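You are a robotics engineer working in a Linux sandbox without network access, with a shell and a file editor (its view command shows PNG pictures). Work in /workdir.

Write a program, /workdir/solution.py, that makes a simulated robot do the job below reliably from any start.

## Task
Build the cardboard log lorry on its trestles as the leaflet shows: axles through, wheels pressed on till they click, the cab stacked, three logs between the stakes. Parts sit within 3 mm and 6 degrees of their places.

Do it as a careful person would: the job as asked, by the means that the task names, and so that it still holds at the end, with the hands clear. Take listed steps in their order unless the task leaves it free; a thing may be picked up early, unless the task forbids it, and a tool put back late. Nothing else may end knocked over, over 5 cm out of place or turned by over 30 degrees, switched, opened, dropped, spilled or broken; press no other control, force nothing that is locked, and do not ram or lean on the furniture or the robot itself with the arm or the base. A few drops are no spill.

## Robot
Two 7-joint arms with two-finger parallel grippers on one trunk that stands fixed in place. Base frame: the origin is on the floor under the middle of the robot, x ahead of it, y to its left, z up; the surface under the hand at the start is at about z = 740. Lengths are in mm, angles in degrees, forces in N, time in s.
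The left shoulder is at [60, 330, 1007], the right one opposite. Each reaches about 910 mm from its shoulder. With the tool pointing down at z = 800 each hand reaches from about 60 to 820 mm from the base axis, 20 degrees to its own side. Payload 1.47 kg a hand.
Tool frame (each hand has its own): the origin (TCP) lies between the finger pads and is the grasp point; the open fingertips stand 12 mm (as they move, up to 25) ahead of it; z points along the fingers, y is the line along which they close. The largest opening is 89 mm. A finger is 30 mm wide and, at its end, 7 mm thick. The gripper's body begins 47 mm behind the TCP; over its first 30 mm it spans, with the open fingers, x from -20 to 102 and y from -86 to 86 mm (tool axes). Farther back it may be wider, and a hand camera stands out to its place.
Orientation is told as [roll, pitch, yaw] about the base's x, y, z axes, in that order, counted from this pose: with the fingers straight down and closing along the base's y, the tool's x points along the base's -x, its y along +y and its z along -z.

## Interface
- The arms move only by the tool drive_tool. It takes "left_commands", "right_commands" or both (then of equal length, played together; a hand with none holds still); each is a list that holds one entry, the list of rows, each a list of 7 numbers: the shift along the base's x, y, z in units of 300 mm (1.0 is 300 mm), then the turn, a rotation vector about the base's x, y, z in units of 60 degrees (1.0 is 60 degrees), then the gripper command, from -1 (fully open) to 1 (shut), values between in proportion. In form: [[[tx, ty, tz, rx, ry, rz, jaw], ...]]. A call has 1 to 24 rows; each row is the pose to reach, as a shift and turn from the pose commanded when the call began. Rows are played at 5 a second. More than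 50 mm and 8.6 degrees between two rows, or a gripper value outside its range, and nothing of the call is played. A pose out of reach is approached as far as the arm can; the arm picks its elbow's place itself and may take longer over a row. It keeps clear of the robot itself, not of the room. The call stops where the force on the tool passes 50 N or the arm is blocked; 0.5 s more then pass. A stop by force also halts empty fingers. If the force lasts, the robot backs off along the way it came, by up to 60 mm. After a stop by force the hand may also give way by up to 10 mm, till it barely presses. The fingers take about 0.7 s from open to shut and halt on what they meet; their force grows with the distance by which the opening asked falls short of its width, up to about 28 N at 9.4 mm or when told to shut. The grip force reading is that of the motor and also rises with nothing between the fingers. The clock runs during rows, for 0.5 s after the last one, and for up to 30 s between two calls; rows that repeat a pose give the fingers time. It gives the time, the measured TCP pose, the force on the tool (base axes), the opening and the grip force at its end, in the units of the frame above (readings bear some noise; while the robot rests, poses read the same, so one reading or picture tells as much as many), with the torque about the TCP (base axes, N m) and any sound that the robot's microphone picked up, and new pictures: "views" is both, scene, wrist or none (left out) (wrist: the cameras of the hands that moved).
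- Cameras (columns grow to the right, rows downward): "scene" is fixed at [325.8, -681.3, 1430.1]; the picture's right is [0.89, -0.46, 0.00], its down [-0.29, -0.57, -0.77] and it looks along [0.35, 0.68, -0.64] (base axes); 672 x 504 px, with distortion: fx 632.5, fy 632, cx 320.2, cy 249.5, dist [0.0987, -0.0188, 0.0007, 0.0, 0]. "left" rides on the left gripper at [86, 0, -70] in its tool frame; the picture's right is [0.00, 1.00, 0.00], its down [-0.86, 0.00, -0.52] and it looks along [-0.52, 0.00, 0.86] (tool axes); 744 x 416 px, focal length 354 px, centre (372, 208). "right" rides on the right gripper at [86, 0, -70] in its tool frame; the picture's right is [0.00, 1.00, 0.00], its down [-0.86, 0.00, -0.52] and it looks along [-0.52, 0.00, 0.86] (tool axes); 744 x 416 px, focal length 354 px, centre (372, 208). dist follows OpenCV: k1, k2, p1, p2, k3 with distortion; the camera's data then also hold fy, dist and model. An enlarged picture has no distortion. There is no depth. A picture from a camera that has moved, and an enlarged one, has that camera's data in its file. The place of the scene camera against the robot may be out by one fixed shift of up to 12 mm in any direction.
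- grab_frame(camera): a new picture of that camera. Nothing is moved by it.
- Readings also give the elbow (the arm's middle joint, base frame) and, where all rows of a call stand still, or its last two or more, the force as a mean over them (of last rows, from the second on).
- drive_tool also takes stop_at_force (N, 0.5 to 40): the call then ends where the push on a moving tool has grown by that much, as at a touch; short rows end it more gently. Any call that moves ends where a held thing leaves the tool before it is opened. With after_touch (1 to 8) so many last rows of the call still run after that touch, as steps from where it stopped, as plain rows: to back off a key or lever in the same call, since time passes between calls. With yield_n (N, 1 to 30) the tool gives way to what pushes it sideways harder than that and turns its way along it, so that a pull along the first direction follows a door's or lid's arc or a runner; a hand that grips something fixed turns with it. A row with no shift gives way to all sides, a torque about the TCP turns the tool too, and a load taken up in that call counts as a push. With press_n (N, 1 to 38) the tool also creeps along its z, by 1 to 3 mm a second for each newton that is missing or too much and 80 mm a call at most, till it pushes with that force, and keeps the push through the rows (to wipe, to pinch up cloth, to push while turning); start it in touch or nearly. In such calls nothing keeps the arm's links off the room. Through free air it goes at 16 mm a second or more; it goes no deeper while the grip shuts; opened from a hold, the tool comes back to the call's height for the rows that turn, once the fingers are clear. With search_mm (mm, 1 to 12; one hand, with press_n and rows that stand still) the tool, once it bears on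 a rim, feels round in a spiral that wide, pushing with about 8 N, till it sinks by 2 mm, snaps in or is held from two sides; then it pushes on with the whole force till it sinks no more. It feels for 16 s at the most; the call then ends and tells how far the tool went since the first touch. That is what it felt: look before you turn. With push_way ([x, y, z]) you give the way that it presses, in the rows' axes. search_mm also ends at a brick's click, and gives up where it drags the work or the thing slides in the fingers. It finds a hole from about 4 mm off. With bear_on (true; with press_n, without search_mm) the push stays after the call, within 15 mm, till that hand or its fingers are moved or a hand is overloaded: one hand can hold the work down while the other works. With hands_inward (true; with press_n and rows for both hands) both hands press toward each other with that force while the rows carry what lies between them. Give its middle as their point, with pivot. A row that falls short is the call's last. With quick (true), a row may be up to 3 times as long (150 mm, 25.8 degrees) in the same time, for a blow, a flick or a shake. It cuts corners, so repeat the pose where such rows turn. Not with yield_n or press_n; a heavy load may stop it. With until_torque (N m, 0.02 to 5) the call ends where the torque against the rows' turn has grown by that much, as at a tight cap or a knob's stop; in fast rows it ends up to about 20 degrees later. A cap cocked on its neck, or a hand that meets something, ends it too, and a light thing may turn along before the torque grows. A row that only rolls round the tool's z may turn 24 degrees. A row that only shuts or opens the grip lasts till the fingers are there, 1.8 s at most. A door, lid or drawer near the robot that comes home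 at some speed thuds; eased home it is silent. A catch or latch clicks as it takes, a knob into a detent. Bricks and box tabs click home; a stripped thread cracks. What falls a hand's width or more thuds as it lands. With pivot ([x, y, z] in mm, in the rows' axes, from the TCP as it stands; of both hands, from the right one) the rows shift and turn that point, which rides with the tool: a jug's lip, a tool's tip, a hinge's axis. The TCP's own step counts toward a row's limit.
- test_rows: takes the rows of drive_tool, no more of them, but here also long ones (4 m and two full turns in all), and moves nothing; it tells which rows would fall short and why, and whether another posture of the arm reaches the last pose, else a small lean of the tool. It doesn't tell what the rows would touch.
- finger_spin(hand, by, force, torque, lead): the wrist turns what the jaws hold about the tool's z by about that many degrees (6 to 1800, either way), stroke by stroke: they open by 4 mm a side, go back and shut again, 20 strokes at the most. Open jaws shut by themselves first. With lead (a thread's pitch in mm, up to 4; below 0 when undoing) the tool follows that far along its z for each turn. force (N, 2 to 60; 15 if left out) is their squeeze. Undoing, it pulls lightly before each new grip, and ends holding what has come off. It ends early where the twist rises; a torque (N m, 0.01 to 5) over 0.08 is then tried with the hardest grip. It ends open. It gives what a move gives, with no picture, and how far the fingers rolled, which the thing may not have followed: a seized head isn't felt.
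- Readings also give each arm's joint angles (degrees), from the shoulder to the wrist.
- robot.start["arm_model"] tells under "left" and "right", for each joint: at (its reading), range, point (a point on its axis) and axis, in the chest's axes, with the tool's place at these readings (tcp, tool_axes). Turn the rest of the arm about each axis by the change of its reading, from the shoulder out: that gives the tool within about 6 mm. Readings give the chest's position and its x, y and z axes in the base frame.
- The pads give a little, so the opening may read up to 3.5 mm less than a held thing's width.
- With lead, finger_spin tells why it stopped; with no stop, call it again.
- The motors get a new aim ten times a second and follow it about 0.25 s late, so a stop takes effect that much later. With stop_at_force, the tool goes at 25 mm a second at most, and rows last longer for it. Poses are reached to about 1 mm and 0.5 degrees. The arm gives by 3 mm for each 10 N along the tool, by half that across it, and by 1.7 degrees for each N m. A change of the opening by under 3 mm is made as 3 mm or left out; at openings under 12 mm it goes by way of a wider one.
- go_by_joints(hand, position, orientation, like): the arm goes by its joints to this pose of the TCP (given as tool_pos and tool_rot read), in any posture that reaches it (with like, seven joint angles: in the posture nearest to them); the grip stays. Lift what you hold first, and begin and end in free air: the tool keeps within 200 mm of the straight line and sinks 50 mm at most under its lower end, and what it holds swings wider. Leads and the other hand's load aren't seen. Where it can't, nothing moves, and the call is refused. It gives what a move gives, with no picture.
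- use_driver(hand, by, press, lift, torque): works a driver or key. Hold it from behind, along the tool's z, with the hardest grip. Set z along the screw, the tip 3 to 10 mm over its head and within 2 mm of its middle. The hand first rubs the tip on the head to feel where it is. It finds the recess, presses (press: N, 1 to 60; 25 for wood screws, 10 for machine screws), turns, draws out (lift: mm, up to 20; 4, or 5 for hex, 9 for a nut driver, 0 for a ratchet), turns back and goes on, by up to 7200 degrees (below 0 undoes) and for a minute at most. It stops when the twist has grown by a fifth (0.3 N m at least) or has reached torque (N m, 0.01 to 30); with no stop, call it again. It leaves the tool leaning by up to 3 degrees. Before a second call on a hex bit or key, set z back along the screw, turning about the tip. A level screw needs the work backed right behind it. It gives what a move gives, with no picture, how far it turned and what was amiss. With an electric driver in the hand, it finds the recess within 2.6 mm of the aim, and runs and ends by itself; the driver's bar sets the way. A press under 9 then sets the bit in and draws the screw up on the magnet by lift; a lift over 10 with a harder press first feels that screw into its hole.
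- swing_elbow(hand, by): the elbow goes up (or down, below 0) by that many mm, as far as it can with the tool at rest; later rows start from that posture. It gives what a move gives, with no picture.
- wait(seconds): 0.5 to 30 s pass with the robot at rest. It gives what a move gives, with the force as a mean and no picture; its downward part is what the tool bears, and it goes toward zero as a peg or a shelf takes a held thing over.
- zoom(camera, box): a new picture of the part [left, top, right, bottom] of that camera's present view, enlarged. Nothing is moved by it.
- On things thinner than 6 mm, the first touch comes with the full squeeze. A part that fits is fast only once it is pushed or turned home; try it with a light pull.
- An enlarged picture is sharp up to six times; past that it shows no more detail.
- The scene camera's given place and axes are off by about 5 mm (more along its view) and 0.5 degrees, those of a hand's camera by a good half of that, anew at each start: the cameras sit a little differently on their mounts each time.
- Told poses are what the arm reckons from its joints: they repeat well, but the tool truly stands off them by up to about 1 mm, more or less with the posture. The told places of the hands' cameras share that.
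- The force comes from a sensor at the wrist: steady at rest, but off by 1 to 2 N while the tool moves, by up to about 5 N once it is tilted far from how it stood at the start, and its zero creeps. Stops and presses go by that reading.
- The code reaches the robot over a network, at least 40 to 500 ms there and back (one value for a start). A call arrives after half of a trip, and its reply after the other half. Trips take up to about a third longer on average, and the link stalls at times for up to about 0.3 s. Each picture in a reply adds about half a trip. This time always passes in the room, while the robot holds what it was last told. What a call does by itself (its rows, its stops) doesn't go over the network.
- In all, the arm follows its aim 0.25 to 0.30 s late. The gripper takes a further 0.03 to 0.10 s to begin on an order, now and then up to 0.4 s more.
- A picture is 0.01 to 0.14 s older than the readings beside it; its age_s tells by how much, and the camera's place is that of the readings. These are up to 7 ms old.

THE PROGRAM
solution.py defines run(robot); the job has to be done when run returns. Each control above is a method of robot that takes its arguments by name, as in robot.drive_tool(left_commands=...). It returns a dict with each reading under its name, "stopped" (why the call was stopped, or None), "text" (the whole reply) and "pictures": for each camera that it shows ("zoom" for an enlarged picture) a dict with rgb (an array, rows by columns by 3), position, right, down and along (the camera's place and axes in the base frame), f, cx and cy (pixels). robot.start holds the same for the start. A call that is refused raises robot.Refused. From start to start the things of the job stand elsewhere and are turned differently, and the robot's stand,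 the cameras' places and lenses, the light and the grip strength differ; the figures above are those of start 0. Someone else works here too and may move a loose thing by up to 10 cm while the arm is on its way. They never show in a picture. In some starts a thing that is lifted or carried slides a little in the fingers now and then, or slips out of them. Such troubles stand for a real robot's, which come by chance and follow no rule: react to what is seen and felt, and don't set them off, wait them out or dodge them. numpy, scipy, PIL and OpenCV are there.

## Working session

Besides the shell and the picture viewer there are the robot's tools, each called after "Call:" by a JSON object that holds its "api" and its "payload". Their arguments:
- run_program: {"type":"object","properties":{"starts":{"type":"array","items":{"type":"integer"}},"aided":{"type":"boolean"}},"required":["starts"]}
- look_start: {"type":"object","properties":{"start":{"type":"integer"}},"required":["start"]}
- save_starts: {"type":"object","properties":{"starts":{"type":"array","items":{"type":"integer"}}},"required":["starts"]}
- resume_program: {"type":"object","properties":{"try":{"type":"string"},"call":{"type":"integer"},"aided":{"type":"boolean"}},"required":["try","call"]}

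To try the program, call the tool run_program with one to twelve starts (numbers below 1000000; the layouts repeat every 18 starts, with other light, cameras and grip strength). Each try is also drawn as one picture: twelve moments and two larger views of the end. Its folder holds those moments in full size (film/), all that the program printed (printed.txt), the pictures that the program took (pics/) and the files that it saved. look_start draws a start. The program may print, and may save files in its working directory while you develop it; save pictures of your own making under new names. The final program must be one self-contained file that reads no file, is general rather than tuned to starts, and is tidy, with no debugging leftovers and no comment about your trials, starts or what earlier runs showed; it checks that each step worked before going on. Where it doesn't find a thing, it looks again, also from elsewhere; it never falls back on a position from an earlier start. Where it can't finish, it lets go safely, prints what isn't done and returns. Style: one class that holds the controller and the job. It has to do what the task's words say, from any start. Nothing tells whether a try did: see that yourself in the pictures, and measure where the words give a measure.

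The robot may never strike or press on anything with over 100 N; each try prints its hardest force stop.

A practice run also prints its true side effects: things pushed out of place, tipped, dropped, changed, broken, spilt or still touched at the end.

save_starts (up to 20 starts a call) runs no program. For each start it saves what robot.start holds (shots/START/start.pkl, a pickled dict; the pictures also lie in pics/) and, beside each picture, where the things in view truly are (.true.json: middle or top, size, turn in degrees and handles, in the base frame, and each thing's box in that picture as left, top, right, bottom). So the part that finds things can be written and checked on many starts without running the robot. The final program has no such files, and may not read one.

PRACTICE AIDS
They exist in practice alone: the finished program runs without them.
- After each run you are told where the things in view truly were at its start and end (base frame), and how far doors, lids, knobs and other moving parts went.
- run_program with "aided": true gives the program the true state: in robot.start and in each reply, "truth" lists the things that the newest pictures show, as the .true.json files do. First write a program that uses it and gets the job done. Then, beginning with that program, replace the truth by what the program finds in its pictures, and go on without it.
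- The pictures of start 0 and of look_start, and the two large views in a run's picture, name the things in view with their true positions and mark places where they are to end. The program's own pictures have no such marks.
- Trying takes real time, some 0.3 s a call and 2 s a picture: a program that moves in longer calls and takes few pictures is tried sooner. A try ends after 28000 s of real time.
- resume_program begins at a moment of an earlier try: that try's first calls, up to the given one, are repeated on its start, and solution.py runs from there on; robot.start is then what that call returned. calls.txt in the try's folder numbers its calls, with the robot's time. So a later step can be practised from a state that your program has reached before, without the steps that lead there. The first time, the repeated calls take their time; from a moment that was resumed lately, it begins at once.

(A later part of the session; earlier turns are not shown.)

```bash
cd /workdir/dev && ls && wc -l a_geom.py b_kit.py c_ctrl.py d_job.py dbg.py && cat a_geom.py
```

```text
a_geom.py
b_ctrl.py
b_kit.py
bak25
c_ctrl.py
d_job.py
data.py
dbg.py
dr.py
e1.py
e10.py
e11.py
e12.py
e13.py
e14.py
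e15.py
e16.py
e17.py
e18.py
e19.py
e2.py
e20.py
e21.py
e22.py
e23.py
e24.py
e25.py
e26.py
e27.py
e3.py
e4.py
e5.py
e6.py
e7.py
e8.py
e9.py
ed.py
ev.sh
gr.py
lg.sh
lib0.py
lo.py
m.jpg
meas.py
mk.py
mont.py
old_a_geom.py
old_b_ctrl.py
old_c_ctrl.py
old_d_job.py
pl.sh
rg.sh
sc.py
sl.py
sv.py
t_cast.py
t_col.py
t_f2.py
t_f3.py
t_find.py
t_grid.py
t_h2.py
t_h3.py
t_h4.py
t_h5.py
t_h6.py
t_h7.py
t_h8.py
t_h9.py
t_held.py
t_jaw.py
t_l.py
t_loc.py
t_mid.py
t_p2.py
t_plan.py
t_stock.py
t_wheel.py
vis0.py
x1.py
x2.py
x20.py
x3.py
x4.py
x_drop.py
  705 a_geom.py
  114 b_kit.py
  413 c_ctrl.py
  485 d_job.py
  151 dbg.py
 1868 total
"""Build the cardboard log lorry on its trestles.

All places are in the frame of the cutting mat: origin in the middle of its top, x along its short
side (away from the robot), z up. Every hand picture is located on the mat's printed grid, and parts
are located by fitting their outlines to the pictures. Poses are 4 x 4 matrices; mm, degrees, N.
"""
from contextlib import suppress
from types import SimpleNamespace

import cv2
import numpy as np
from scipy.ndimage import gaussian_filter1d, maximum_filter
from scipy.optimize import least_squares
from scipy.spatial.transform import Rotation

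X, Y, Z = np.eye(3)
DOWN = np.diag([-1.0, 1.0, -1.0, 1.0])
HALF_TURN = np.diag([-1.0, -1.0, 1.0, 1.0])
SIDE = {"left": 1, "right": -1}
OTHER = {"left": "right", "right": "left"}

SHOULDERS = {"left": np.array([60.0, 330.0, 1007.0]), "right": np.array([60.0, -330.0, 1007.0])}
WRIST = (247.0, 76.0)          # the wrist's centre: behind the TCP, and beside the tool's axis
GIVE = 0.3                     # the least by which an arm gives way, mm per N
WIDE_OPEN = 89.0
TOUCH, FIRM = 4.0, 8.0         # forces at which careful moves stop
HARDEST_PRESS = 38.0
AWKWARD = 70.0                 # the cost of a plan beyond which other ways are looked for
HOVER = 12.0                   # how far before the lorry a part is sighted in
# Where a part that meets a rim is tried next: distance from the first aim, and direction.
PECKS = ([(0, 0)] + [(1.2, turn) for turn in (0, 180, 90, 270)]
         + [(2.1, turn) for turn in (45, 225, 135, 315, 0, 180, 90, 270)])

TABLE_TOP, MAT_THICKNESS, MAT_HALF, GRID = 740.0, 8.0, np.array([150.0, 350.0]), 20.0
STAND_TOP = 12.5

# The chassis' origin lies at mat level under its middle, with x toward the lorry's rear.
DECK_TOP, DECK_HALF = 44.8, (100.0, 30.0)
BORE_X, BORE_Z = (-62.0, 62.0), 23.75
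DOWEL_X, DOWEL_Y, DOWEL_TOP = -52.0, 14.0, 95.8
SOCKETS, SOCKET_DEPTH = [(4.0, 23.8), (72.0, 23.8), (4.0, -23.8), (72.0, -23.8)], 12.0
LOG_X = 38.0
# Wheels and axles have their origin in the wheel's middle and their outer face toward +y.
TYRE, WHEEL_HALF, HUB, HUB_FACE, WHEEL_Y = 21.9, 8.7, 11.0, 9.05, 39.6
SHOULDER, AXLE_TIP, AXLE_SAG = 70.2, 87.0, 0.95          # its own wheel tips an axle in the bore by that angle
# Cab blocks have their origin on the underside between the holes: front, rear, half width, height.
BLOCKS = {"bonnet": (-46.0, 22.0, 28.0, 22.4), "window": (-20.0, 20.0, 26.0, 20.2), "roof": (-22.0, 22.0, 28.0, 9.0)}
# Stakes and logs have their origin in the middle and lie along y: radius, half length.
RODS = {"stake": (3.0, 25.0), "log": (10.0, 55.0)}
KIT = {"bonnet": 1, "roof": 1, "window": 1, "log": 3, "axle": 2, "wheel": 2, "stake": 4}
# By how much the fingers are told to close under a part's width; card gives, and cracks in a hard grip.
SQUEEZE = {"bonnet": 5.0, "window": 5.0, "roof": 5.0, "log": 3.5, "stake": 10.0, "wheel": 8.0, "axle": 8.0}

# The kit's colours in a picture that is balanced on the mat.
TEAL, SHADE, BLUE, RED, WOOD, BROWN, WHITE, BLACK, YELLOW = range(9)
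PALETTE = np.array([(60, 135, 140), (28, 60, 66), (54, 91, 110), (190, 65, 60), (180, 168, 116), (135, 112, 76),
                    (216, 240, 226), (38, 43, 46), (130, 130, 40)], np.float32)
MAIN_COLOUR = {"chassis": WOOD, "bonnet": RED, "window": WOOD, "roof": WHITE, "log": BROWN, "stake": WOOD,
               "wheel": BLACK, "axle": BLACK}
# What an outline looks like: a change of colour, the rim of a dark hole, a thin light line.
EDGE, HOLE, LINE = range(3)


# ---------------------------------------------------------------------------------------------- poses

def pose(place=(0, 0, 0), turn=(0, 0, 0)):
    """The pose with that origin and rotation vector."""
    out = np.eye(4)
    out[:3, :3] = cv2.Rodrigues(np.radians(np.array(turn, float)))[0]
    out[:3, 3] = place
    return out


def inv(frame):
    return np.linalg.inv(frame)


def apply(frame, points):
    return np.asarray(points, float) @ frame[:3, :3].T + frame[:3, 3]


def turn_of(frame):
    return Rotation.from_matrix(frame[:3, :3]).as_rotvec(degrees=True)


def heading(vector):
    return np.degrees(np.arctan2(vector[1], vector[0]))


def norm(vectors):
    return np.linalg.norm(vectors, axis=-1)


def unit(vectors):
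    return vectors / np.maximum(norm(vectors), 1e-9)[..., None]


def angle(a, b):
    return np.degrees(np.arccos(np.clip(unit(a) @ unit(b), -1, 1)))


def swing(a, b):
    """The shortest rotation vector that takes direction a to direction b."""
    return unit(np.cross(a, b)) * angle(a, b)


def moved(frame, shift=(0, 0, 0), turn=(0, 0, 0)):
    """The frame, shifted and turned about its own origin; both are given in the outer axes."""
    out = pose(turn=turn) @ frame
    out[:3, 3] = frame[:3, 3] + shift
    return out


def tool_at(place, yaw=0.0, lean=(0, 0, 0)):
    """The tool pointing down at that place, yawed and then leant by a rotation vector."""
    return pose(place, lean) @ pose(turn=yaw * Z) @ DOWN


def yaw_and_lean(tool):
    """The reverse of `tool_at`."""
    lean = swing(-Z, tool[:3, 2])
    return heading((pose(turn=-lean) @ tool @ DOWN)[:3, 0]), lean


def fingertip(opening):
    """How far the fingertips stand ahead of the TCP; the linkage carries them forward as they shut."""
    return np.sqrt(55.0 ** 2 - ((opening - 18.0) / 2) ** 2) - 29.8


def lattice(*axes):
    return np.stack(np.meshgrid(*axes, indexing="ij"), axis=-1).reshape(-1, len(axes))


# ---------------------------------------------------------------------------------------------- solids
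# A box is (pose, low corner, high corner).

def box(frame, low, high):
    return frame, np.minimum(low, high).astype(float), np.maximum(low, high).astype(float)


def part_boxes(kind, frame):
    """The room that a part takes; the chassis comes with its trestles and dowels."""
    if kind == "chassis":
        return ([box(frame, (-DECK_HALF[0], -DECK_HALF[1], 32), (*DECK_HALF, DECK_TOP))]
                + [box(frame, (x - 9, -DECK_HALF[1], 14), (x + 9, DECK_HALF[1], 32)) for x in BORE_X]
                + [box(frame, (s * 18, -35, 0), (s * 33, 35, 38)) for s in (-1, 1)]
                + [box(frame, (DOWEL_X - 3, s * DOWEL_Y - 3, DECK_TOP), (DOWEL_X + 3, s * DOWEL_Y + 3, DOWEL_TOP))
                   for s in (-1, 1)])
    if kind in BLOCKS:
        front, rear, half, height = BLOCKS[kind]
        return [box(frame, (front, -half, 0), (rear, half, height))]
    if kind in RODS:
        radius, half = RODS[kind]
        return [box(frame, (-radius, -half, -radius), (radius, half, radius))]
    wheel = box(frame, (-TYRE, -WHEEL_HALF, -TYRE), (TYRE, WHEEL_HALF, TYRE))
    return [wheel, box(frame, (-4, -AXLE_TIP, -4), (4, 0, 4))] if kind == "axle" else [wheel]


def finger_boxes(tool, opening, margin=0.0):
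    tip, gap = fingertip(opening), opening / 2
    return [box(tool, (-half - margin, s * (gap + inner - margin / 2), z0),
                (half + margin, s * (gap + outer + margin), z1 + margin))
            for s in (-1, 1)
            for inner, outer, z0, z1, half in ((0, 7.5, tip - 12, tip, 15), (0, 13, tip - 40, tip - 12, 15),
                                               (2, 30, tip - 70, tip - 40, 17))]


def hand_boxes(tool, opening, margin=0.0):
    """The fingers, the gripper's body, its camera, the box on its far side, and the wrist."""
    return finger_boxes(tool, opening, margin) + [
        box(tool, (-22, -86, -77), (22, 86, -47)), box(tool, (22, -50, -95), (102, 50, -47)),
        box(tool, (-72, -30, -145), (0, 30, -95)), box(tool, (-46, -60, -300), (46, 60, -77))]


def skin(boxes):
    """Points all over the boxes, closer together on small ones."""
    clouds = []
    for frame, low, high in boxes:
        spacing = np.clip(np.sort(high - low)[1] / 3.5, 4, 25)
        points = lattice(*(np.linspace(a, b, int(np.ceil((b - a) / spacing)) + 1) for a, b in zip(low, high)))
        clouds.append(apply(frame, points[((points == low) | (points == high)).any(axis=1)]))
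    return np.vstack(clouds)


def distances(points, boxes):
    """Each point's distance from the nearest box; below zero inside one."""
    out = np.full(points.shape[:-1], np.inf)
    for frame, low, high in boxes:
        beyond = abs((points - frame[:3, 3]) @ frame[:3, :3] - (low + high) / 2) - (high - low) / 2
        out = np.minimum(out, norm(np.maximum(beyond, 0)) + np.minimum(beyond.max(axis=-1), 0))
    return out


def gaps(points, boxes):
    """For each box, its distance from the nearest point; far ones are only estimated."""
    middle, out = points.mean(axis=0), []
    radius = norm(points - middle).max()
    for solid in boxes:
        rough = distances(middle, [solid]) - radius
        out.append(rough if rough > 50 else distances(points, [solid]).min())
    return np.array(out)


def hidden(points, eye, boxes):
    """Which points have one of the boxes between them and the eye."""
    if not boxes:
        return np.zeros(len(points), bool)
    frames, low, high = (np.array(column) for column in zip(*boxes))
    start = (eye - frames[:, None, :3, 3]) @ frames[:, :3, :3]
    way = (points - eye) @ frames[:, :3, :3]
    way[abs(way) < 1e-9] = 1e-9
    a, b = (low[:, None] - start) / way, (high[:, None] - start) / way
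    enter, leave = np.minimum(a, b).max(axis=2), np.maximum(a, b).min(axis=2)
    return ((enter < leave) & (leave > 0) & (enter < 0.99)).any(axis=0)


def middle_of(kind):
    _, low, high = part_boxes(kind, np.eye(4))[0]
    return (low + high) / 2


def centre_of(kind):
    """Like `middle_of`, but for an axle the middle of its whole length."""
    return middle_of(kind) - (AXLE_TIP - WHEEL_HALF) / 2 * Y * (kind == "axle")


# The mat, the table, and the room behind the mat in which the leaflet leans.
SURROUNDINGS = [box(np.eye(4), (*-MAT_HALF, -50), (*MAT_HALF, 0)),
                box(np.eye(4), (-900, -900, -90), (900, 900, -MAT_THICKNESS)),
                box(pose((MAT_HALF[0] + 55, 0, 0), 20 * Y), (0, -500, 0), (300, 500, 320))]


# ---------------------------------------------------------------------------------------------- outlines
# An outline is an array of rows: point (3), tangent (3), outward direction (3), look, colour inside.

def trace(points, tangents, outward, look, colour):
    return np.column_stack([*np.broadcast_arrays(points, tangents, outward), np.tile([look, colour], (len(points), 1))])


def line(start, end, outward, colour, count):
    start, end = np.array(start, float), np.array(end, float)
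    return trace(np.linspace(start, end, count), unit(end - start), outward, EDGE, colour)


def ring(centre, axis, radius, colour, count, look=EDGE):
    steps = np.linspace(0, 2 * np.pi, count, endpoint=False)[:, None]
    across = np.cross(axis, X)
    radial, tangents = np.cos(steps) * X + np.sin(steps) * across, np.cos(steps) * across - np.sin(steps) * X
    return trace(centre + radius * radial, tangents, -radial if look == HOLE else radial, look, colour)


def flanks(start, end, radius, eye, colour, count):
    """The two sides of a cylinder as the eye sees them."""
    axis = unit(end - start)
    to_eye = eye - start - axis * ((eye - start) @ axis)
    share = min(radius / max(norm(to_eye), 1e-9), 0.99)
    sides = [share * unit(to_eye) + s * np.sqrt(1 - share ** 2) * np.cross(axis, unit(to_eye)) for s in (-1, 1)]
    return np.vstack([line(start + radius * side, end + radius * side, side, colour, count) for side in sides])


def rod_end(centre, axis, radius, eye, colour, count, chamfer=(0.0, 0.0)):
    """The outer contour of a cylinder's end, or its whole face if that is chamfered; the axis points out of it."""
    to_eye = unit(eye - centre)
    if -axis @ to_eye * np.hypot(*chamfer) > chamfer[1]:
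        rows = ring(centre - chamfer[1] * axis, axis, radius, colour, count)
    else:
        rows = ring(centre, axis, radius - chamfer[0], colour, count)
    if chamfer[0] and axis @ to_eye > 0.4:
        return rows
    away = rows[:, 6:9] @ unit(to_eye - axis * (axis @ to_eye)) * np.sign(axis @ to_eye)
    rows[:, 6:9] += axis
    return rows[away < (-0.6 if chamfer[0] else -0.2)]


def rim(x0, x1, half, z, colour, spacing):
    """A level rectangle without its rounded corners."""
    nx, ny = int((x1 - x0) / spacing), int(2 * half / spacing)
    return np.vstack([line((x0 + 4, s * half, z), (x1 - 4, s * half, z), s * Y, colour, nx) for s in (-1, 1)]
                     + [line((x, 4 - half, z), (x, half - 4, z), s * X, colour, ny) for x, s in ((x0, -1), (x1, 1))])


def grid_outline():
    """The mat's printed lines, without their crossings."""
    reach = MAT_HALF - 12
    rows = []
    for across, along in ((0, 1), (1, 0)):
        steps = np.arange(-MAT_HALF[along], MAT_HALF[along], 4.0) + 2
        for at in np.arange(GRID - MAT_HALF[across], reach[across], GRID):
            points = at * np.eye(3)[across] + steps[abs(steps) < reach[along], None] * np.eye(3)[along]
            clear = abs(points[:, along] % GRID - GRID / 2) > 1
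            rows.append(trace(points[clear], np.eye(3)[along], np.eye(3)[across], LINE, TEAL))
    return np.vstack(rows)


GRID_OUTLINE = grid_outline()


def chassis_outline(eye):
    rows = [rim(-DECK_HALF[0], DECK_HALF[0], DECK_HALF[1], DECK_TOP, WOOD, 3.0)]
    rows += [ring(np.array([x, y, DECK_TOP]), Z, 3.1, WOOD, 16, HOLE) for x, y in SOCKETS]
    feet = [np.array([DOWEL_X, s * DOWEL_Y, DECK_TOP]) for s in (-1, 1)]
    return np.vstack(rows + [flanks(foot + 20 * Z, foot + 47 * Z, 3.0, eye, WOOD, 10) for foot in feet])


def block_outline(kind, eye):
    front, rear, half, height = BLOCKS[kind]
    rows = []
    for z, out in ((height, Z), (0.0, -Z)):
        edges = rim(front, rear, half, z, MAIN_COLOUR[kind], 2.5)
        if (eye[2] - z) * out[2] > 0:
            rows.append(edges)
            rows += [ring(np.array([0, s * DOWEL_Y, z]), Z, 3.3, MAIN_COLOUR[kind], 20, HOLE) for s in (-1, 1)]
        elif kind != "roof":
            edges = edges[(unit(eye - edges[:, :3]) * edges[:, 6:9]).sum(axis=1) > 0.2][::2]
            edges[:, 6:9], edges[:, 10] = out, BLUE if kind == "window" else RED
            rows.append(edges)
    return np.vstack(rows + [np.zeros((0, 11))])


def wheel_outline(kind, eye):
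    rows = [flanks(-7 * Y, 7 * Y, TYRE - 0.4, eye, BLACK, 4)]
< truncated lines 414-522 >
... 0.25 * (a - c) / np.minimum(a - 2 * b + c, -1e-6), np.nan)


def fit(views, kind, guess, spread, axes=None, others=(), squash=None, reaches=(2.5, 1.5, 0.8, 0.5, 0.5)):
    """Fit a part's outline to the views; `others` are boxes that may hide it.

    The pose may leave the guess by about `spread`: three shifts along `axes` and three turns about them.
    A gripped part may be narrower along the y of those axes, by about the share `squash`, and the cameras
    of the two arms may disagree a little on its place.
    Returns the pose, the share of the outline in sight that lies on edges, and the number of such points.
    """
    axes = pose(guess[:3, 3]) if axes is None else axes
    to_axes = np.eye(7 + 3 * len(views))
    to_axes[:6, :6] = np.kron(np.eye(2), axes[:3, :3].T)
    to_axes[:3, 3:6] = axes[:3, :3].T @ np.radians(np.cross(np.eye(3), axes[:3, 3] - guess[:3, 3])).T
    play = np.array([0.05] + [0.25] * 3 * len(views)) * (1e-4 if squash is None else 1)
    stiffness = to_axes.T @ np.diag(1 / np.square([*spread, *play])) @ to_axes
    jaw = axes[:3, 1]
    change, part, matched, total = np.zeros(len(to_axes)), guess, 0, 1
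    for reach in reaches:
        middle, narrow = apply(part, middle_of(kind)), np.eye(4)
        narrow[:3] -= ((squash or 0) + change[6]) * np.outer(jaw, [*jaw, -jaw @ middle])
        slopes, errors, blurs = [], [], []
        total = 0
        for view, own, shift in zip(views, np.eye(len(views)), change[7:].reshape(-1, 3)):
            points, pixels, normals, depth, rows = visible_outline(view, kind, pose(shift) @ narrow @ part, others)
            if len(points) == 0:
                continue
            total += len(points)
            scale = view.f / depth
            offsets = edge_offsets(view, pixels, normals, np.maximum(reach * scale, 1.8), rows[:, 9])
            outlying = (normals * (pixels - view.centre)).sum(axis=1) / view.f
            pull = np.column_stack([normals, -outlying]) @ view.pose[:3, :3].T
            turning = np.radians(np.cross(points - part[:3, 3], pull))
            squeeze = (pull @ jaw) * ((middle - points) @ jaw)
            found = np.isfinite(offsets)
            slopes.append(np.column_stack([pull, turning, squeeze, np.kron(own, pull)])[found])
            errors.append((offsets / scale)[found])
            blurs.append(np.hypot(0.2 * reach, 0.35 / scale)[found])
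        if total == 0:
            return guess, 0.0, 0
        slopes, errors, blurs = np.vstack(slopes), np.concatenate(errors), np.concatenate(blurs)
        step = np.zeros(len(change))
        for softness in (4, 2, 1, 1, 1, 1):
            misses = (errors - slopes @ step) / blurs
            weights = 0.25 / blurs ** 2 / (1 + (misses / softness) ** 2) ** 1.5
            step = np.linalg.solve((slopes.T * weights) @ slopes + stiffness,
                                   slopes.T @ (weights * errors) - stiffness @ change)
        change += step
        part = moved(part, step[:3], step[3:6])
        matched = int((abs(misses) < 2).sum())
    return part, matched / total, matched


def fit_held(views, kind, expected, tool, others, squash):
    """Fit a part that may have slid or turned between the fingers' pads. Returns what `fit` does."""
    def merit(result):
        found, share, count = result
        slip = 0.009 * norm((found - expected)[:3, 3]) + 0.003 * norm(turn_of(found @ inv(expected)))
        return count / (count / max(share, 0.01) + 20) - slip

    steps = np.arange(-10, 11)
    shifts = lattice(steps, [0], steps) @ tool[:3, :3].T
    turned = [moved(expected, turn=2 * step * tool[:3, 1]) for step in steps]
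    support = np.reshape([likeness(views, kind, part, shifts, 0.7, others)[0] for part in turned], (len(steps),) * 3)
    peaks = np.flatnonzero(support == maximum_filter(support, 3))
    peaks = peaks[np.argsort(-support.flat[peaks])][:12]
    guesses = [moved(turned[k // len(shifts)], shifts[k % len(shifts)]) for k in peaks]
    return max((fit(views, kind, guess, (4, 0.15, 4, 0.4, 8, 0.4), tool, others, squash, (2, 1.2, 0.7, 0.5, 0.4))
                for guess in [expected] + guesses), key=merit)


def likeness(views, kind, part, shifts, slack, others=()):
    """For each shift of the part, the share of its outline with its colour inside and another outside.

    Also returns the number of outline points in sight. In enlarged pictures any colour will do.
    """
    hits, total = np.zeros(len(shifts)), 0
    for view in views:
        points, _, normals, depth, rows = visible_outline(view, kind, part, others)
        if len(points) > 2:
            pixels = project(view, points[::2] + shifts[:, None])[0]
            probe = (normals * (slack * view.f / depth)[:, None])[::2]
            contrast = abs(sample(view.rgb, pixels - probe) - sample(view.rgb, pixels + probe)).sum(axis=2)
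            if view.colours is not None:
                inside, wanted = sample(view.colours, pixels - probe, cv2.INTER_NEAREST), rows[::2, 10]
                contrast *= (inside == wanted) | (np.isin(inside, (WOOD, BROWN)) & np.isin(wanted, (WOOD, BROWN)))
            hits += np.minimum(contrast / 60, 1).sum(axis=1)
            total += len(probe)
    return hits / max(total, 20), 2 * total


def resting_poses(kind):
    """The ways in which a part can rest on level ground, the likelier first, each with its distinct yaws."""
    half, full = np.arange(0, 180, 6), np.arange(0, 360, 6)
    if kind == "chassis":
        return [(np.eye(4), full)]
    if kind == "axle":
        return [(pose(TYRE * Z), full), (pose(23 * Z, 13.7 * X), full), (pose(WHEEL_HALF * Z, -90 * X), [0])]
    if kind == "wheel":
        return [(pose(TYRE * Z), half), (pose(WHEEL_HALF * Z, 90 * X), [0])]
    if kind in RODS:
        radius, length = RODS[kind]
        rests = [(pose(1.15 * radius * Z), np.arange(0, 180, 4)), (pose(length * Z, 90 * X), [0])]
        return rests if kind == "log" else rests[::-1]
    _, low, high = part_boxes(kind, np.eye(4))[0]
    if kind == "roof":
        return [(pose(8 * Z), half), (np.eye(4), half), (pose(22 * Z, 90 * Y), half), (pose(28 * Z, 90 * X), half)]
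    turns = [0 * X, 90 * X, 90 * Y, -90 * Y]
    return [(pose(abs(apply(pose(turn=turn), high - low)[2]) / 2 * Z, turn) @ pose(-middle_of(kind)),
             full if kind == "bonnet" or turn.any() else half) for turn in turns]


def perching_poses(kind):
    """Like `resting_poses`, for a part that has fallen on other things and lies on them or leans against them."""
    heights = (STAND_TOP, DECK_TOP) if kind == "stake" else (STAND_TOP, 24, 35, DECK_TOP, 56, 67, 80, 92)
    lying = [(moved(rest, height * Z), yaws) for height in heights for rest, yaws in resting_poses(kind)[:2]]
    yaws = np.arange(0, 360, 6)
    if kind in BLOCKS:
        return lying + [(pose(height * Z, 20 * axis), yaws)
                        for height in (10, DECK_TOP + 10, DOWEL_TOP - 2) for axis in (Y, X)]
    if kind in RODS:
        radius, length = RODS[kind]
        return [(pose((radius + length * np.sin(np.radians(tilt))) * Z, tilt * X), yaws) for tilt in (18, 35)] + lying
    return lying


def likely_places(views, kind, height, step):
    """Places on and round the mat where most views show the part's colours at that height."""
    xs, ys = (np.arange(-half, half, step) for half in MAT_HALF + (-20 if kind == "chassis" else 70))
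    places = lattice(xs, ys, [height])
    own = {WOOD: [WOOD, BROWN], BLACK: [BLACK, YELLOW]}.get(MAIN_COLOUR[kind], [MAIN_COLOUR[kind]])
    votes = sights = blue = teal = 0
    for view in views:
        seen = in_picture(view, places)
        seen[seen] = ~hidden(places[seen], view.pose[:3, 3], view.blockers)
        shown = np.full(len(places), -1)
        shown[seen] = view.colours[tuple(project(view, places[seen])[0].round().astype(int).T[::-1])]
        votes = votes + np.isin(shown, own + [BLUE, RED] * (kind == "window"))
        sights, blue, teal = sights + seen, blue + (shown == BLUE), teal + (shown == TEAL)

    def around(values, width):
        return cv2.blur(values.reshape(len(xs), len(ys)).astype(np.float32), (int(width / step) | 1,) * 2).ravel()

    _, low, high = part_boxes(kind, np.eye(4))[0]
    likely = around((votes >= 0.6 * sights) & (sights >= 2), 0.6 * (high - low)[:2].min()) > 0.75
    if kind == "window":
        likely &= around(around(blue > 0, 10) > 0.8, 70) > 1e-4
    elif MAIN_COLOUR[kind] in (WOOD, BROWN):
        likely &= around(teal > 0, 120) > 0.02
    return places[likely]


def candidates(views, kind, rest, yaws, others, supports):
    """The poses, best first, in which a part resting that way may stand in the views; on `supports` if given."""
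    slack = 1.5 if kind == "stake" else 3.0
    middle = apply(rest, middle_of(kind))
    places = likely_places(views, kind, middle[2], 1.2 * slack)
    places = places[distances(places, others) > 0]
    if supports:
        places = places[distances(places, supports) < 28]
    tiles = np.unique(places[:, :2] // 36, axis=0, return_inverse=True)[1].ravel()
    found = []
    for tile in range(tiles.max(initial=-1) + 1):
        group = places[tiles == tile]
        centre = group.mean(axis=0)
        near = [view for view in views if in_picture(view, centre)]
        best = (0.0, None)
        for yaw in yaws:
            part = pose(centre, yaw * Z) @ pose(-middle) @ rest
            scores = likeness(near, kind, part, group - centre, slack)[0]
            if scores.max() > best[0]:
                best = (scores.max(), moved(part, group[scores.argmax()] - centre))
        if best[0] > 0.25:
            found.append(best)
    return [part for _, part in sorted(found, key=lambda entry: -entry[0])]


def find(views, kind, count, others, supports=(), doubted=()):
    """Up to that many parts of a kind, outside the boxes of the other things.

    Given `supports`, the parts may have fallen: all ways to lie are then compared, also those on the supports.
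    Finds at `doubted` places count for less.
    """
    ways = [(*rest, ()) for rest in resting_poses(kind)]
    ways += [(*rest, supports) for rest in perching_poses(kind) if supports]
    fits, found = [], []
    for rest, yaws, under in ways:
        for guess in candidates(views, kind, rest, yaws, others, under)[:2 * count + 2]:
            part, share, _ = fit(views, kind, guess, (8, 8, 6, 8, 8, 8), others=others, reaches=(6, 4, 3, 2, 1.2, 0.8))
            (score,), points = likeness(views, kind, part, np.zeros((1, 3)), 1.5, others)
            doubts = sum(norm(place - part[:3, 3]) < 12 for place in doubted)
            merit = score * share * points / (points + 40) * 0.7 ** doubts
            if score > 0.55 and points > 60 and merit > (0.29 if supports else 0.15):
                fits.append((merit, part))
        found, taken = [], list(others)
        for merit, part in sorted(fits, key=lambda entry: -entry[0]):
            if len(found) < count and distances(apply(part, [middle_of(kind)]), taken)[0] > 1:
                found.append((merit, part))
                taken += part_boxes(kind, part)
        if len(found) == count and (found[-1][0] > 0.5 or not supports):
            break
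    return [part for _, part in found]


def jaw_middle(views, mount, opening):
    """Where on the tool's y axis a camera with that mount sees the middle between the fingers."""
    across = np.arange(-70, 70.01, 0.1)
    points = lattice([15], across, fingertip(opening) - np.arange(4, 10)).reshape(len(across), -1, 3)
    pixels = project(SimpleNamespace(pose=mount, f=views[0].f, centre=views[0].centre), points)[0]
    light = np.median([sample(view.rgb[..., 1], pixels).mean(axis=1) for view in views], axis=0)
    slope = gaussian_filter1d(np.minimum(light, 100), 3, order=1)
    mirrored = np.convolve(slope, slope)[len(across) - 61:len(across) + 60]
    return (mirrored.argmin() - 60) * 0.05


def plan_view(view, image, half, cell):
    """An image laid onto the mat's plane (rows along x), with the cells in sight."""
    xs, ys = (np.arange(-h, h + cell / 2, cell) for h in half)
    points = lattice(xs, ys, [0.0]).reshape(len(xs), len(ys), 3)
    return sample(image, project(view, points)[0]), in_picture(view, points)


def grid_shift(view):
    """By how much (less than half a square) the grid seems shifted from where the view expects it."""
    light = np.log(view.rgb.sum(axis=2) + 10)
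    mat = cv2.erode(is_mat(view.rgb).astype(np.uint8), np.ones((7, 7), np.uint8))
    ridges, seen = plan_view(view, (light - cv2.GaussianBlur(light, (0, 0), 2)) * mat, MAT_HALF, 0.5)
    period = int(GRID / 0.5)
    shift = np.zeros(3)
    for axis in (0, 1):
        folded = (ridges * seen).sum(axis=1 - axis)[:-1].reshape(-1, period).sum(axis=0)
        shift[axis] = (gaussian_filter1d(folded, 2.5, mode="wrap").argmax() * 0.5 + GRID / 2) % GRID - GRID / 2
    return shift


def mat_place(views, reach, yaws):
    """The mat's pose within that reach of the origin, from where the views show its colour and where not."""
    cell = 2.0
    evidence = 0
    for view in views:
        mat, seen = plan_view(view, is_mat(view.rgb).astype(np.float32), MAT_HALF + reach + 30, cell)
        bright = plan_view(view, view.rgb[..., 0], MAT_HALF + reach + 30, cell)[0] > 70
        evidence = evidence + seen * np.where(mat > 0.5, 1.0, -0.6 * bright)
    middle = (np.array(evidence.shape) - 1) / 2
    size = tuple(int(v) + 1 for v in 2 * MAT_HALF[::-1] / cell)
    best = (-np.inf, np.eye(4))
    for yaw in yaws:
        turned = cv2.warpAffine(evidence, cv2.getRotationMatrix2D(tuple(middle[::-1]), -yaw, 1), evidence.shape[::-1])
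        score = cv2.boxFilter(turned, -1, size, normalize=False, borderType=cv2.BORDER_CONSTANT)
        place = (np.array(np.unravel_index(score.argmax(), score.shape)) - middle) * cell
        if score.max() > best[0]:
            best = (score.max(), pose(turn=yaw * Z) @ pose((*place, 0)))
    return best[1], best[0] * cell ** 2 / (4 * MAT_HALF.prod())


def locate(view, doubt):
    """Correct the view's pose on the grid. With much doubt (mm), work outward from the nearest lines."""
    points = GRID_OUTLINE[in_picture(view, GRID_OUTLINE[:, :3]), :3]
    if len(points) < 200:
        return False
    guess = view.pose
    for stage, share in enumerate((0.12, 0.3, 0.6, 1.0) if doubt > 2 else (1.0,)):
        view.range = np.quantile(norm(points - guess[:3, 3]), share) + 1
        if stage == 0 and doubt > 2:
            view.pose = pose(-grid_shift(view)) @ view.pose
        near = pose(points[norm(points - guess[:3, 3]) < view.range].mean(axis=0))
        found, _, count = fit([view], "mat", np.eye(4), doubt * np.array([1, 1, 0.8, 0.1, 0.1, 0.25]), near,
                              reaches=(4, 2.5, 1.2, 0.6, 0.6))
        view.pose = inv(found) @ view.pose
    view.range = np.inf
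    if doubt > 6:
        view.pose = pose(-GRID * np.round(mat_place([view], 24, [0])[0][:3, 3] / GRID)) @ view.pose
    if count < 150:
        view.pose = guess
    return count >= 150
```

```bash
cd /workdir/dev && cat b_kit.py
```

```text
# ---------------------------------------------------------------------------------------------- the kit

def leaflet_steps():
    """The parts' seats in the leaflet's order, in the chassis' frame.

    A part comes in from the side `way`, meets the lorry `mouth` mm before its seat, is past all rims `lead` mm
    farther on, and is let go the first of `shorts` before its seat that leaves the fingers room.
    """
    def seat(name, kind, place, way, mouth, shorts, turn=(0, 0, 0)):
        return SimpleNamespace(name=name, kind=kind, pose=pose(place, turn), way=way, mouth=mouth, shorts=shorts,
                               lead=5 + (AXLE_TIP - SHOULDER) * (kind == "axle"), part=None, done=False)

    ends = list(zip(("front", "rear"), BORE_X))
    seats = [seat(end + " axle", "axle", (x, WHEEL_Y, BORE_Z), Y, AXLE_TIP + DECK_HALF[1] - WHEEL_Y, (10, 14, 20))
             for end, x in ends]
    seats += [seat(end + " wheel", "wheel", (x, -WHEEL_Y, BORE_Z), -Y, AXLE_TIP - SHOULDER, (6, 8), 180 * Z)
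              for end, x in ends]
    seats[2].axle, seats[3].axle = seats[:2]
    top = DECK_TOP
    for kind, (_, _, _, height) in BLOCKS.items():
        seats.append(seat(kind, kind, (DOWEL_X, 0, top), Z, DOWEL_TOP - top, (0.5, 2, 4)))
        top += height
    seats += [seat(f"stake {k + 1}", "stake", (x, y, DECK_TOP - SOCKET_DEPTH + RODS["stake"][1]), Z, SOCKET_DEPTH,
                   (1.5, 3), 90 * X) for k, (x, y) in enumerate(SOCKETS)]
    stake_tops = DECK_TOP - SOCKET_DEPTH + 2 * RODS["stake"][1]
    for k, (y, rise) in enumerate(((-10.3, 10.0), (10.3, 10.0), (0.0, 27.1))):
        seats.append(seat(f"log {k + 1}", "log", (LOG_X, y, DECK_TOP + rise), Z, stake_tops + 10 - DECK_TOP - rise,
                          (0.5, 2, 4, 6, 9, 13), 90 * Z))
    return seats


def holder_boxes(kind, frame):
    """The chocks, cradle or stand that keeps a part as it is laid out."""
    ground = pose(frame[:3, 3] * [1, 1, 0], heading(level(kind, frame)[:3, 0]) * Z)
    upright = abs(frame[2, 1]) > 0.1
    if kind == "stake" and upright:
        return [box(ground, (-13, -13, 0), (13, 13, STAND_TOP))]
    if kind == "log" and not upright:
        return [box(ground, (-16, s * 30, 0), (16, s * 44, 14)) for s in (-1, 1)]
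    if kind == "roof" and frame[2, 3] > 4:
        return [box(ground, (-20, -26, 0), (20, 26, 8))]
    if kind in ("wheel", "axle") and not upright:
        chocks, prop = box(ground, (-23, -13, 0), (23, 13, 6)), box(ground, (-11, -59, 0), (11, -48, 27))
        return [chocks, prop] if kind == "axle" else [chocks]
    return []


def level(kind, frame):
    """A round part's pose, rolled about its axis till its x is level."""
    if kind in BLOCKS:
        return frame
    axis = frame[:3, 1]
    side = unit(np.cross(axis, Z if abs(axis[2]) < 0.95 else Y))
    out = frame.copy()
    out[:3, :3] = np.column_stack([side, axis, np.cross(side, axis)])
    return out


def symmetries(kind):
    """The turns that leave a part looking the same."""
    flips = [np.eye(4)] + [HALF_TURN] * (kind not in ("bonnet", "axle", "wheel"))
    return [flip @ pose(turn=roll * Y) for flip in flips for roll in ([0] if kind in BLOCKS else range(0, 360, 10))]


def grasps(kind):
    """The ways to hold a part: the tool's pose in the part's frame, the width held, and a cost.

    The costly ones serve for parts that lie awkwardly.
    """
    def hold(point, yaw, lean, width, across=0.0, cost=0.0):
        """The fingers' end edge passes through the point, `across` from its middle toward the camera."""
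        tool = tool_at(point, yaw, -lean * (X if yaw % 180 else -Y))
        return tool @ pose((-across, 0, -fingertip(width))), width, cost

    if kind in BLOCKS:
        front, rear, half, height = BLOCKS[kind]
        middle, ways = np.array([(front + rear) / 2, 0, height]), []
        for lean, across, cost in ((0, 0, 0), (0, -8, 2), (0, 8, 2), (-20, 0, 5), (20, 0, 5),
                                   (-45, 0, 30), (45, 0, 30)):
            for yaw in (0, 90, 180, 270):
                width = rear - front if yaw % 180 else 2 * half
                to_edge = (half - 8) * Y if yaw % 180 else (rear - front - 16) / 2 * X
                point = middle + int(lean / 45) * to_edge - min(8 if abs(lean) == 45 else 11, height - 2.5) * Z
                ways.append(hold(point, yaw, lean, width, across, cost))
        return ways
    if kind == "log":
        return [hold((0, y, -4), 90, lean, 20, 0, cost)
                for y, lean, cost in ((0, 0, 0), (12, 0, 8), (42, 0, 20), (42, 45, 25))]
    if kind == "stake":
        return ([hold(11 * Y, 90, 90, 6)] + [hold(12 * Y, yaw, lean, 6, 0, 2) for yaw in (90, 270) for lean in (70, 50)]
                + [hold((0, 17, -1.8), yaw, lean, 6, across, 12)
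                   for yaw, across in ((90, -15), (270, 15)) for lean in (30, 45)]
                + [hold((0, y, -1.8), 90, 0, 6, 0, 20) for y in (0, 25)])
    tyre = [hold((0, y, z), 90, lean, 2 * TYRE, 15, cost)
            for y, z, lean, cost in ((-9, 7.5, 45, 0), (-7.5, 8, 60, 6), (-5, 6, 45, 9))]
    if kind == "wheel":
        return tyre + [hold(-4 * Z, yaw, 0, width, 0, 20) for yaw, width in ((90, 2 * TYRE), (0, 2 * WHEEL_HALF))]
    return tyre + [hold((0, -34, -6), yaw, lean, 8, 0, 20) for yaw in (90, 270) for lean in (0, -45)]


def pusher(hub):
    """The shut tool with its fingers' rounded edge on the outer face of a wheel at that pose."""
    return hub @ tool_at((HUB_FACE - 1) * Y, 90, -35 * X) @ pose((-15, 0, -fingertip(0)))


def offset(kind, part, goal):
    """How far (mm, degrees) a part is from the goal."""
    if kind in BLOCKS:
        turn = min(norm(turn_of(inv(goal) @ part @ same)) for same in symmetries(kind))
    else:
        turn = min(angle(part[:3, :3] @ same[:3, 1], goal[:3, 1]) for same in symmetries(kind))
    return norm(part[:3, 3] - goal[:3, 3]), turn
```

```bash
cd /workdir/dev && sed -n 290,405p a_geom.py
```

```text
            clear = abs(points[:, along] % GRID - GRID / 2) > 1
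            rows.append(trace(points[clear], np.eye(3)[along], np.eye(3)[across], LINE, TEAL))
    return np.vstack(rows)


GRID_OUTLINE = grid_outline()


def chassis_outline(eye):
    rows = [rim(-DECK_HALF[0], DECK_HALF[0], DECK_HALF[1], DECK_TOP, WOOD, 3.0)]
    rows += [ring(np.array([x, y, DECK_TOP]), Z, 3.1, WOOD, 16, HOLE) for x, y in SOCKETS]
    feet = [np.array([DOWEL_X, s * DOWEL_Y, DECK_TOP]) for s in (-1, 1)]
    return np.vstack(rows + [flanks(foot + 20 * Z, foot + 47 * Z, 3.0, eye, WOOD, 10) for foot in feet])


def block_outline(kind, eye):
    front, rear, half, height = BLOCKS[kind]
    rows = []
    for z, out in ((height, Z), (0.0, -Z)):
        edges = rim(front, rear, half, z, MAIN_COLOUR[kind], 2.5)
        if (eye[2] - z) * out[2] > 0:
            rows.append(edges)
            rows += [ring(np.array([0, s * DOWEL_Y, z]), Z, 3.3, MAIN_COLOUR[kind], 20, HOLE) for s in (-1, 1)]
        elif kind != "roof":
            edges = edges[(unit(eye - edges[:, :3]) * edges[:, 6:9]).sum(axis=1) > 0.2][::2]
            edges[:, 6:9], edges[:, 10] = out, BLUE if kind == "window" else RED
            rows.append(edges)
    return np.vstack(rows + [np.zeros((0, 11))])


def wheel_outline(kind, eye):
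    rows = [flanks(-7 * Y, 7 * Y, TYRE - 0.4, eye, BLACK, 4)]
    rows += [rod_end(s * WHEEL_HALF * Y, s * Y, TYRE, eye, BLACK, 48) for s in (-1, 1)]
    face = np.sign(eye[1]) * HUB_FACE * Y
    if unit(eye - face)[1] * np.sign(eye[1]) > 0.1:
        rows.append(ring(face, Y, HUB, YELLOW, 36))
        if kind == "wheel":
            rows.append(ring(face, Y, 2.65, YELLOW, 12, HOLE))
    if kind == "axle":
        shaft = np.vstack([flanks(-(WHEEL_HALF + 8) * Y, (2 - SHOULDER) * Y, 4.0, eye, WOOD, 24),
                           flanks(-(SHOULDER + 3) * Y, (2.5 - AXLE_TIP) * Y, 2.5, eye, WOOD, 10),
                           rod_end(-AXLE_TIP * Y, -Y, 2.5, eye, WOOD, 24, (1.1, 1.7))])
        rows.append(shaft[~hidden(shaft[:, :3], eye, part_boxes("wheel", np.eye(4)))])
    return np.vstack(rows)


def outline(kind, eye):
    """The edges of a part that an eye (given in the part's frame) can see."""
    if kind == "mat":
        return GRID_OUTLINE
    if kind == "chassis":
        return chassis_outline(eye)
    if kind in BLOCKS:
        return block_outline(kind, eye)
    if kind not in RODS:
        return wheel_outline(kind, eye)
    (radius, half), colour = RODS[kind], MAIN_COLOUR[kind]
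    chamfer = (0.9, 1.7) if kind == "stake" else (0.0, 0.0)
    return np.vstack([flanks((3 - half) * Y, (half - 3) * Y, radius, eye, colour, 22)]
                     + [rod_end(s * half * Y, s * Y, radius, eye, colour, 24, chamfer) for s in (-1, 1)])


# ---------------------------------------------------------------------------------------------- pictures
# A view holds a picture (rgb, colours), its camera's pose, focal length (f) and centre, the distance up to
# which it is used (range), and the boxes of the hands (blockers).

def project(view, points):
    """Pixels and depths of points."""
    local = (np.asarray(points, float) - view.pose[:3, 3]) @ view.pose[:3, :3]
    return local[..., :2] / np.maximum(local[..., 2:], 1.0) * view.f + view.centre, local[..., 2]


def sample(image, pixels, method=cv2.INTER_LINEAR):
    pixels = pixels.astype(np.float32)
    return cv2.remap(image, pixels[..., 0], pixels[..., 1], method, borderMode=cv2.BORDER_REPLICATE)


def in_picture(view, points, margin=3):
    pixels, depth = project(view, points)
    size = np.array(view.rgb.shape[1::-1])
    inside = (pixels > margin).all(axis=-1) & (pixels < size - 1 - margin).all(axis=-1)
    return inside & (depth > 20) & (norm(points - view.pose[:3, 3]) < view.range)


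def is_mat(rgb):
    r, g, b = np.moveaxis(rgb, -1, 0)
    return (g > 1.2 * r) & (b > 1.2 * r) & (b < 1.3 * g) & (g > 35)


def colours_of(rgb):
    """The palette entry that is nearest to each pixel."""
    def features(values):
        r, g, b = np.moveaxis(np.log(values + 15), -1, 0)
        return np.stack([(g - r) / 0.05, (b - g) / 0.05, np.maximum(r, g) / 0.3], axis=-1)

    mat = is_mat(rgb)
    gain = PALETTE[TEAL] / np.median(rgb[mat], axis=0) if mat.sum() > 2000 else 1.0
    pixels = features(cv2.GaussianBlur(rgb, (0, 0), 0.6) * gain)
    return np.argmin([norm(pixels - entry) for entry in features(PALETTE)], axis=0).astype(np.uint8)


def visible_outline(view, kind, part, others=()):
    """The outline's points in sight: places, pixels, outward normals in the picture, depths, rows."""
    eye = view.pose[:3, 3]
    rows = outline(kind, apply(inv(part), eye))
    points = apply(part, rows[:, :3])
    keep = in_picture(view, points)
    keep[keep] = ~hidden(points[keep], eye, view.blockers + list(others))
    rows, points = rows[keep], points[keep]
    pixels, depth = project(view, points)
    tangents, outward = (project(view, points + 0.1 * rows[:, k:k + 3] @ part[:3, :3].T)[0] - pixels for k in (3, 6))
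    normals = unit(tangents)[:, ::-1] * [1, -1]
    normals *= np.where((normals * outward).sum(axis=1) < 0, -1, 1)[:, None]
    return points, pixels, normals, depth, rows
```

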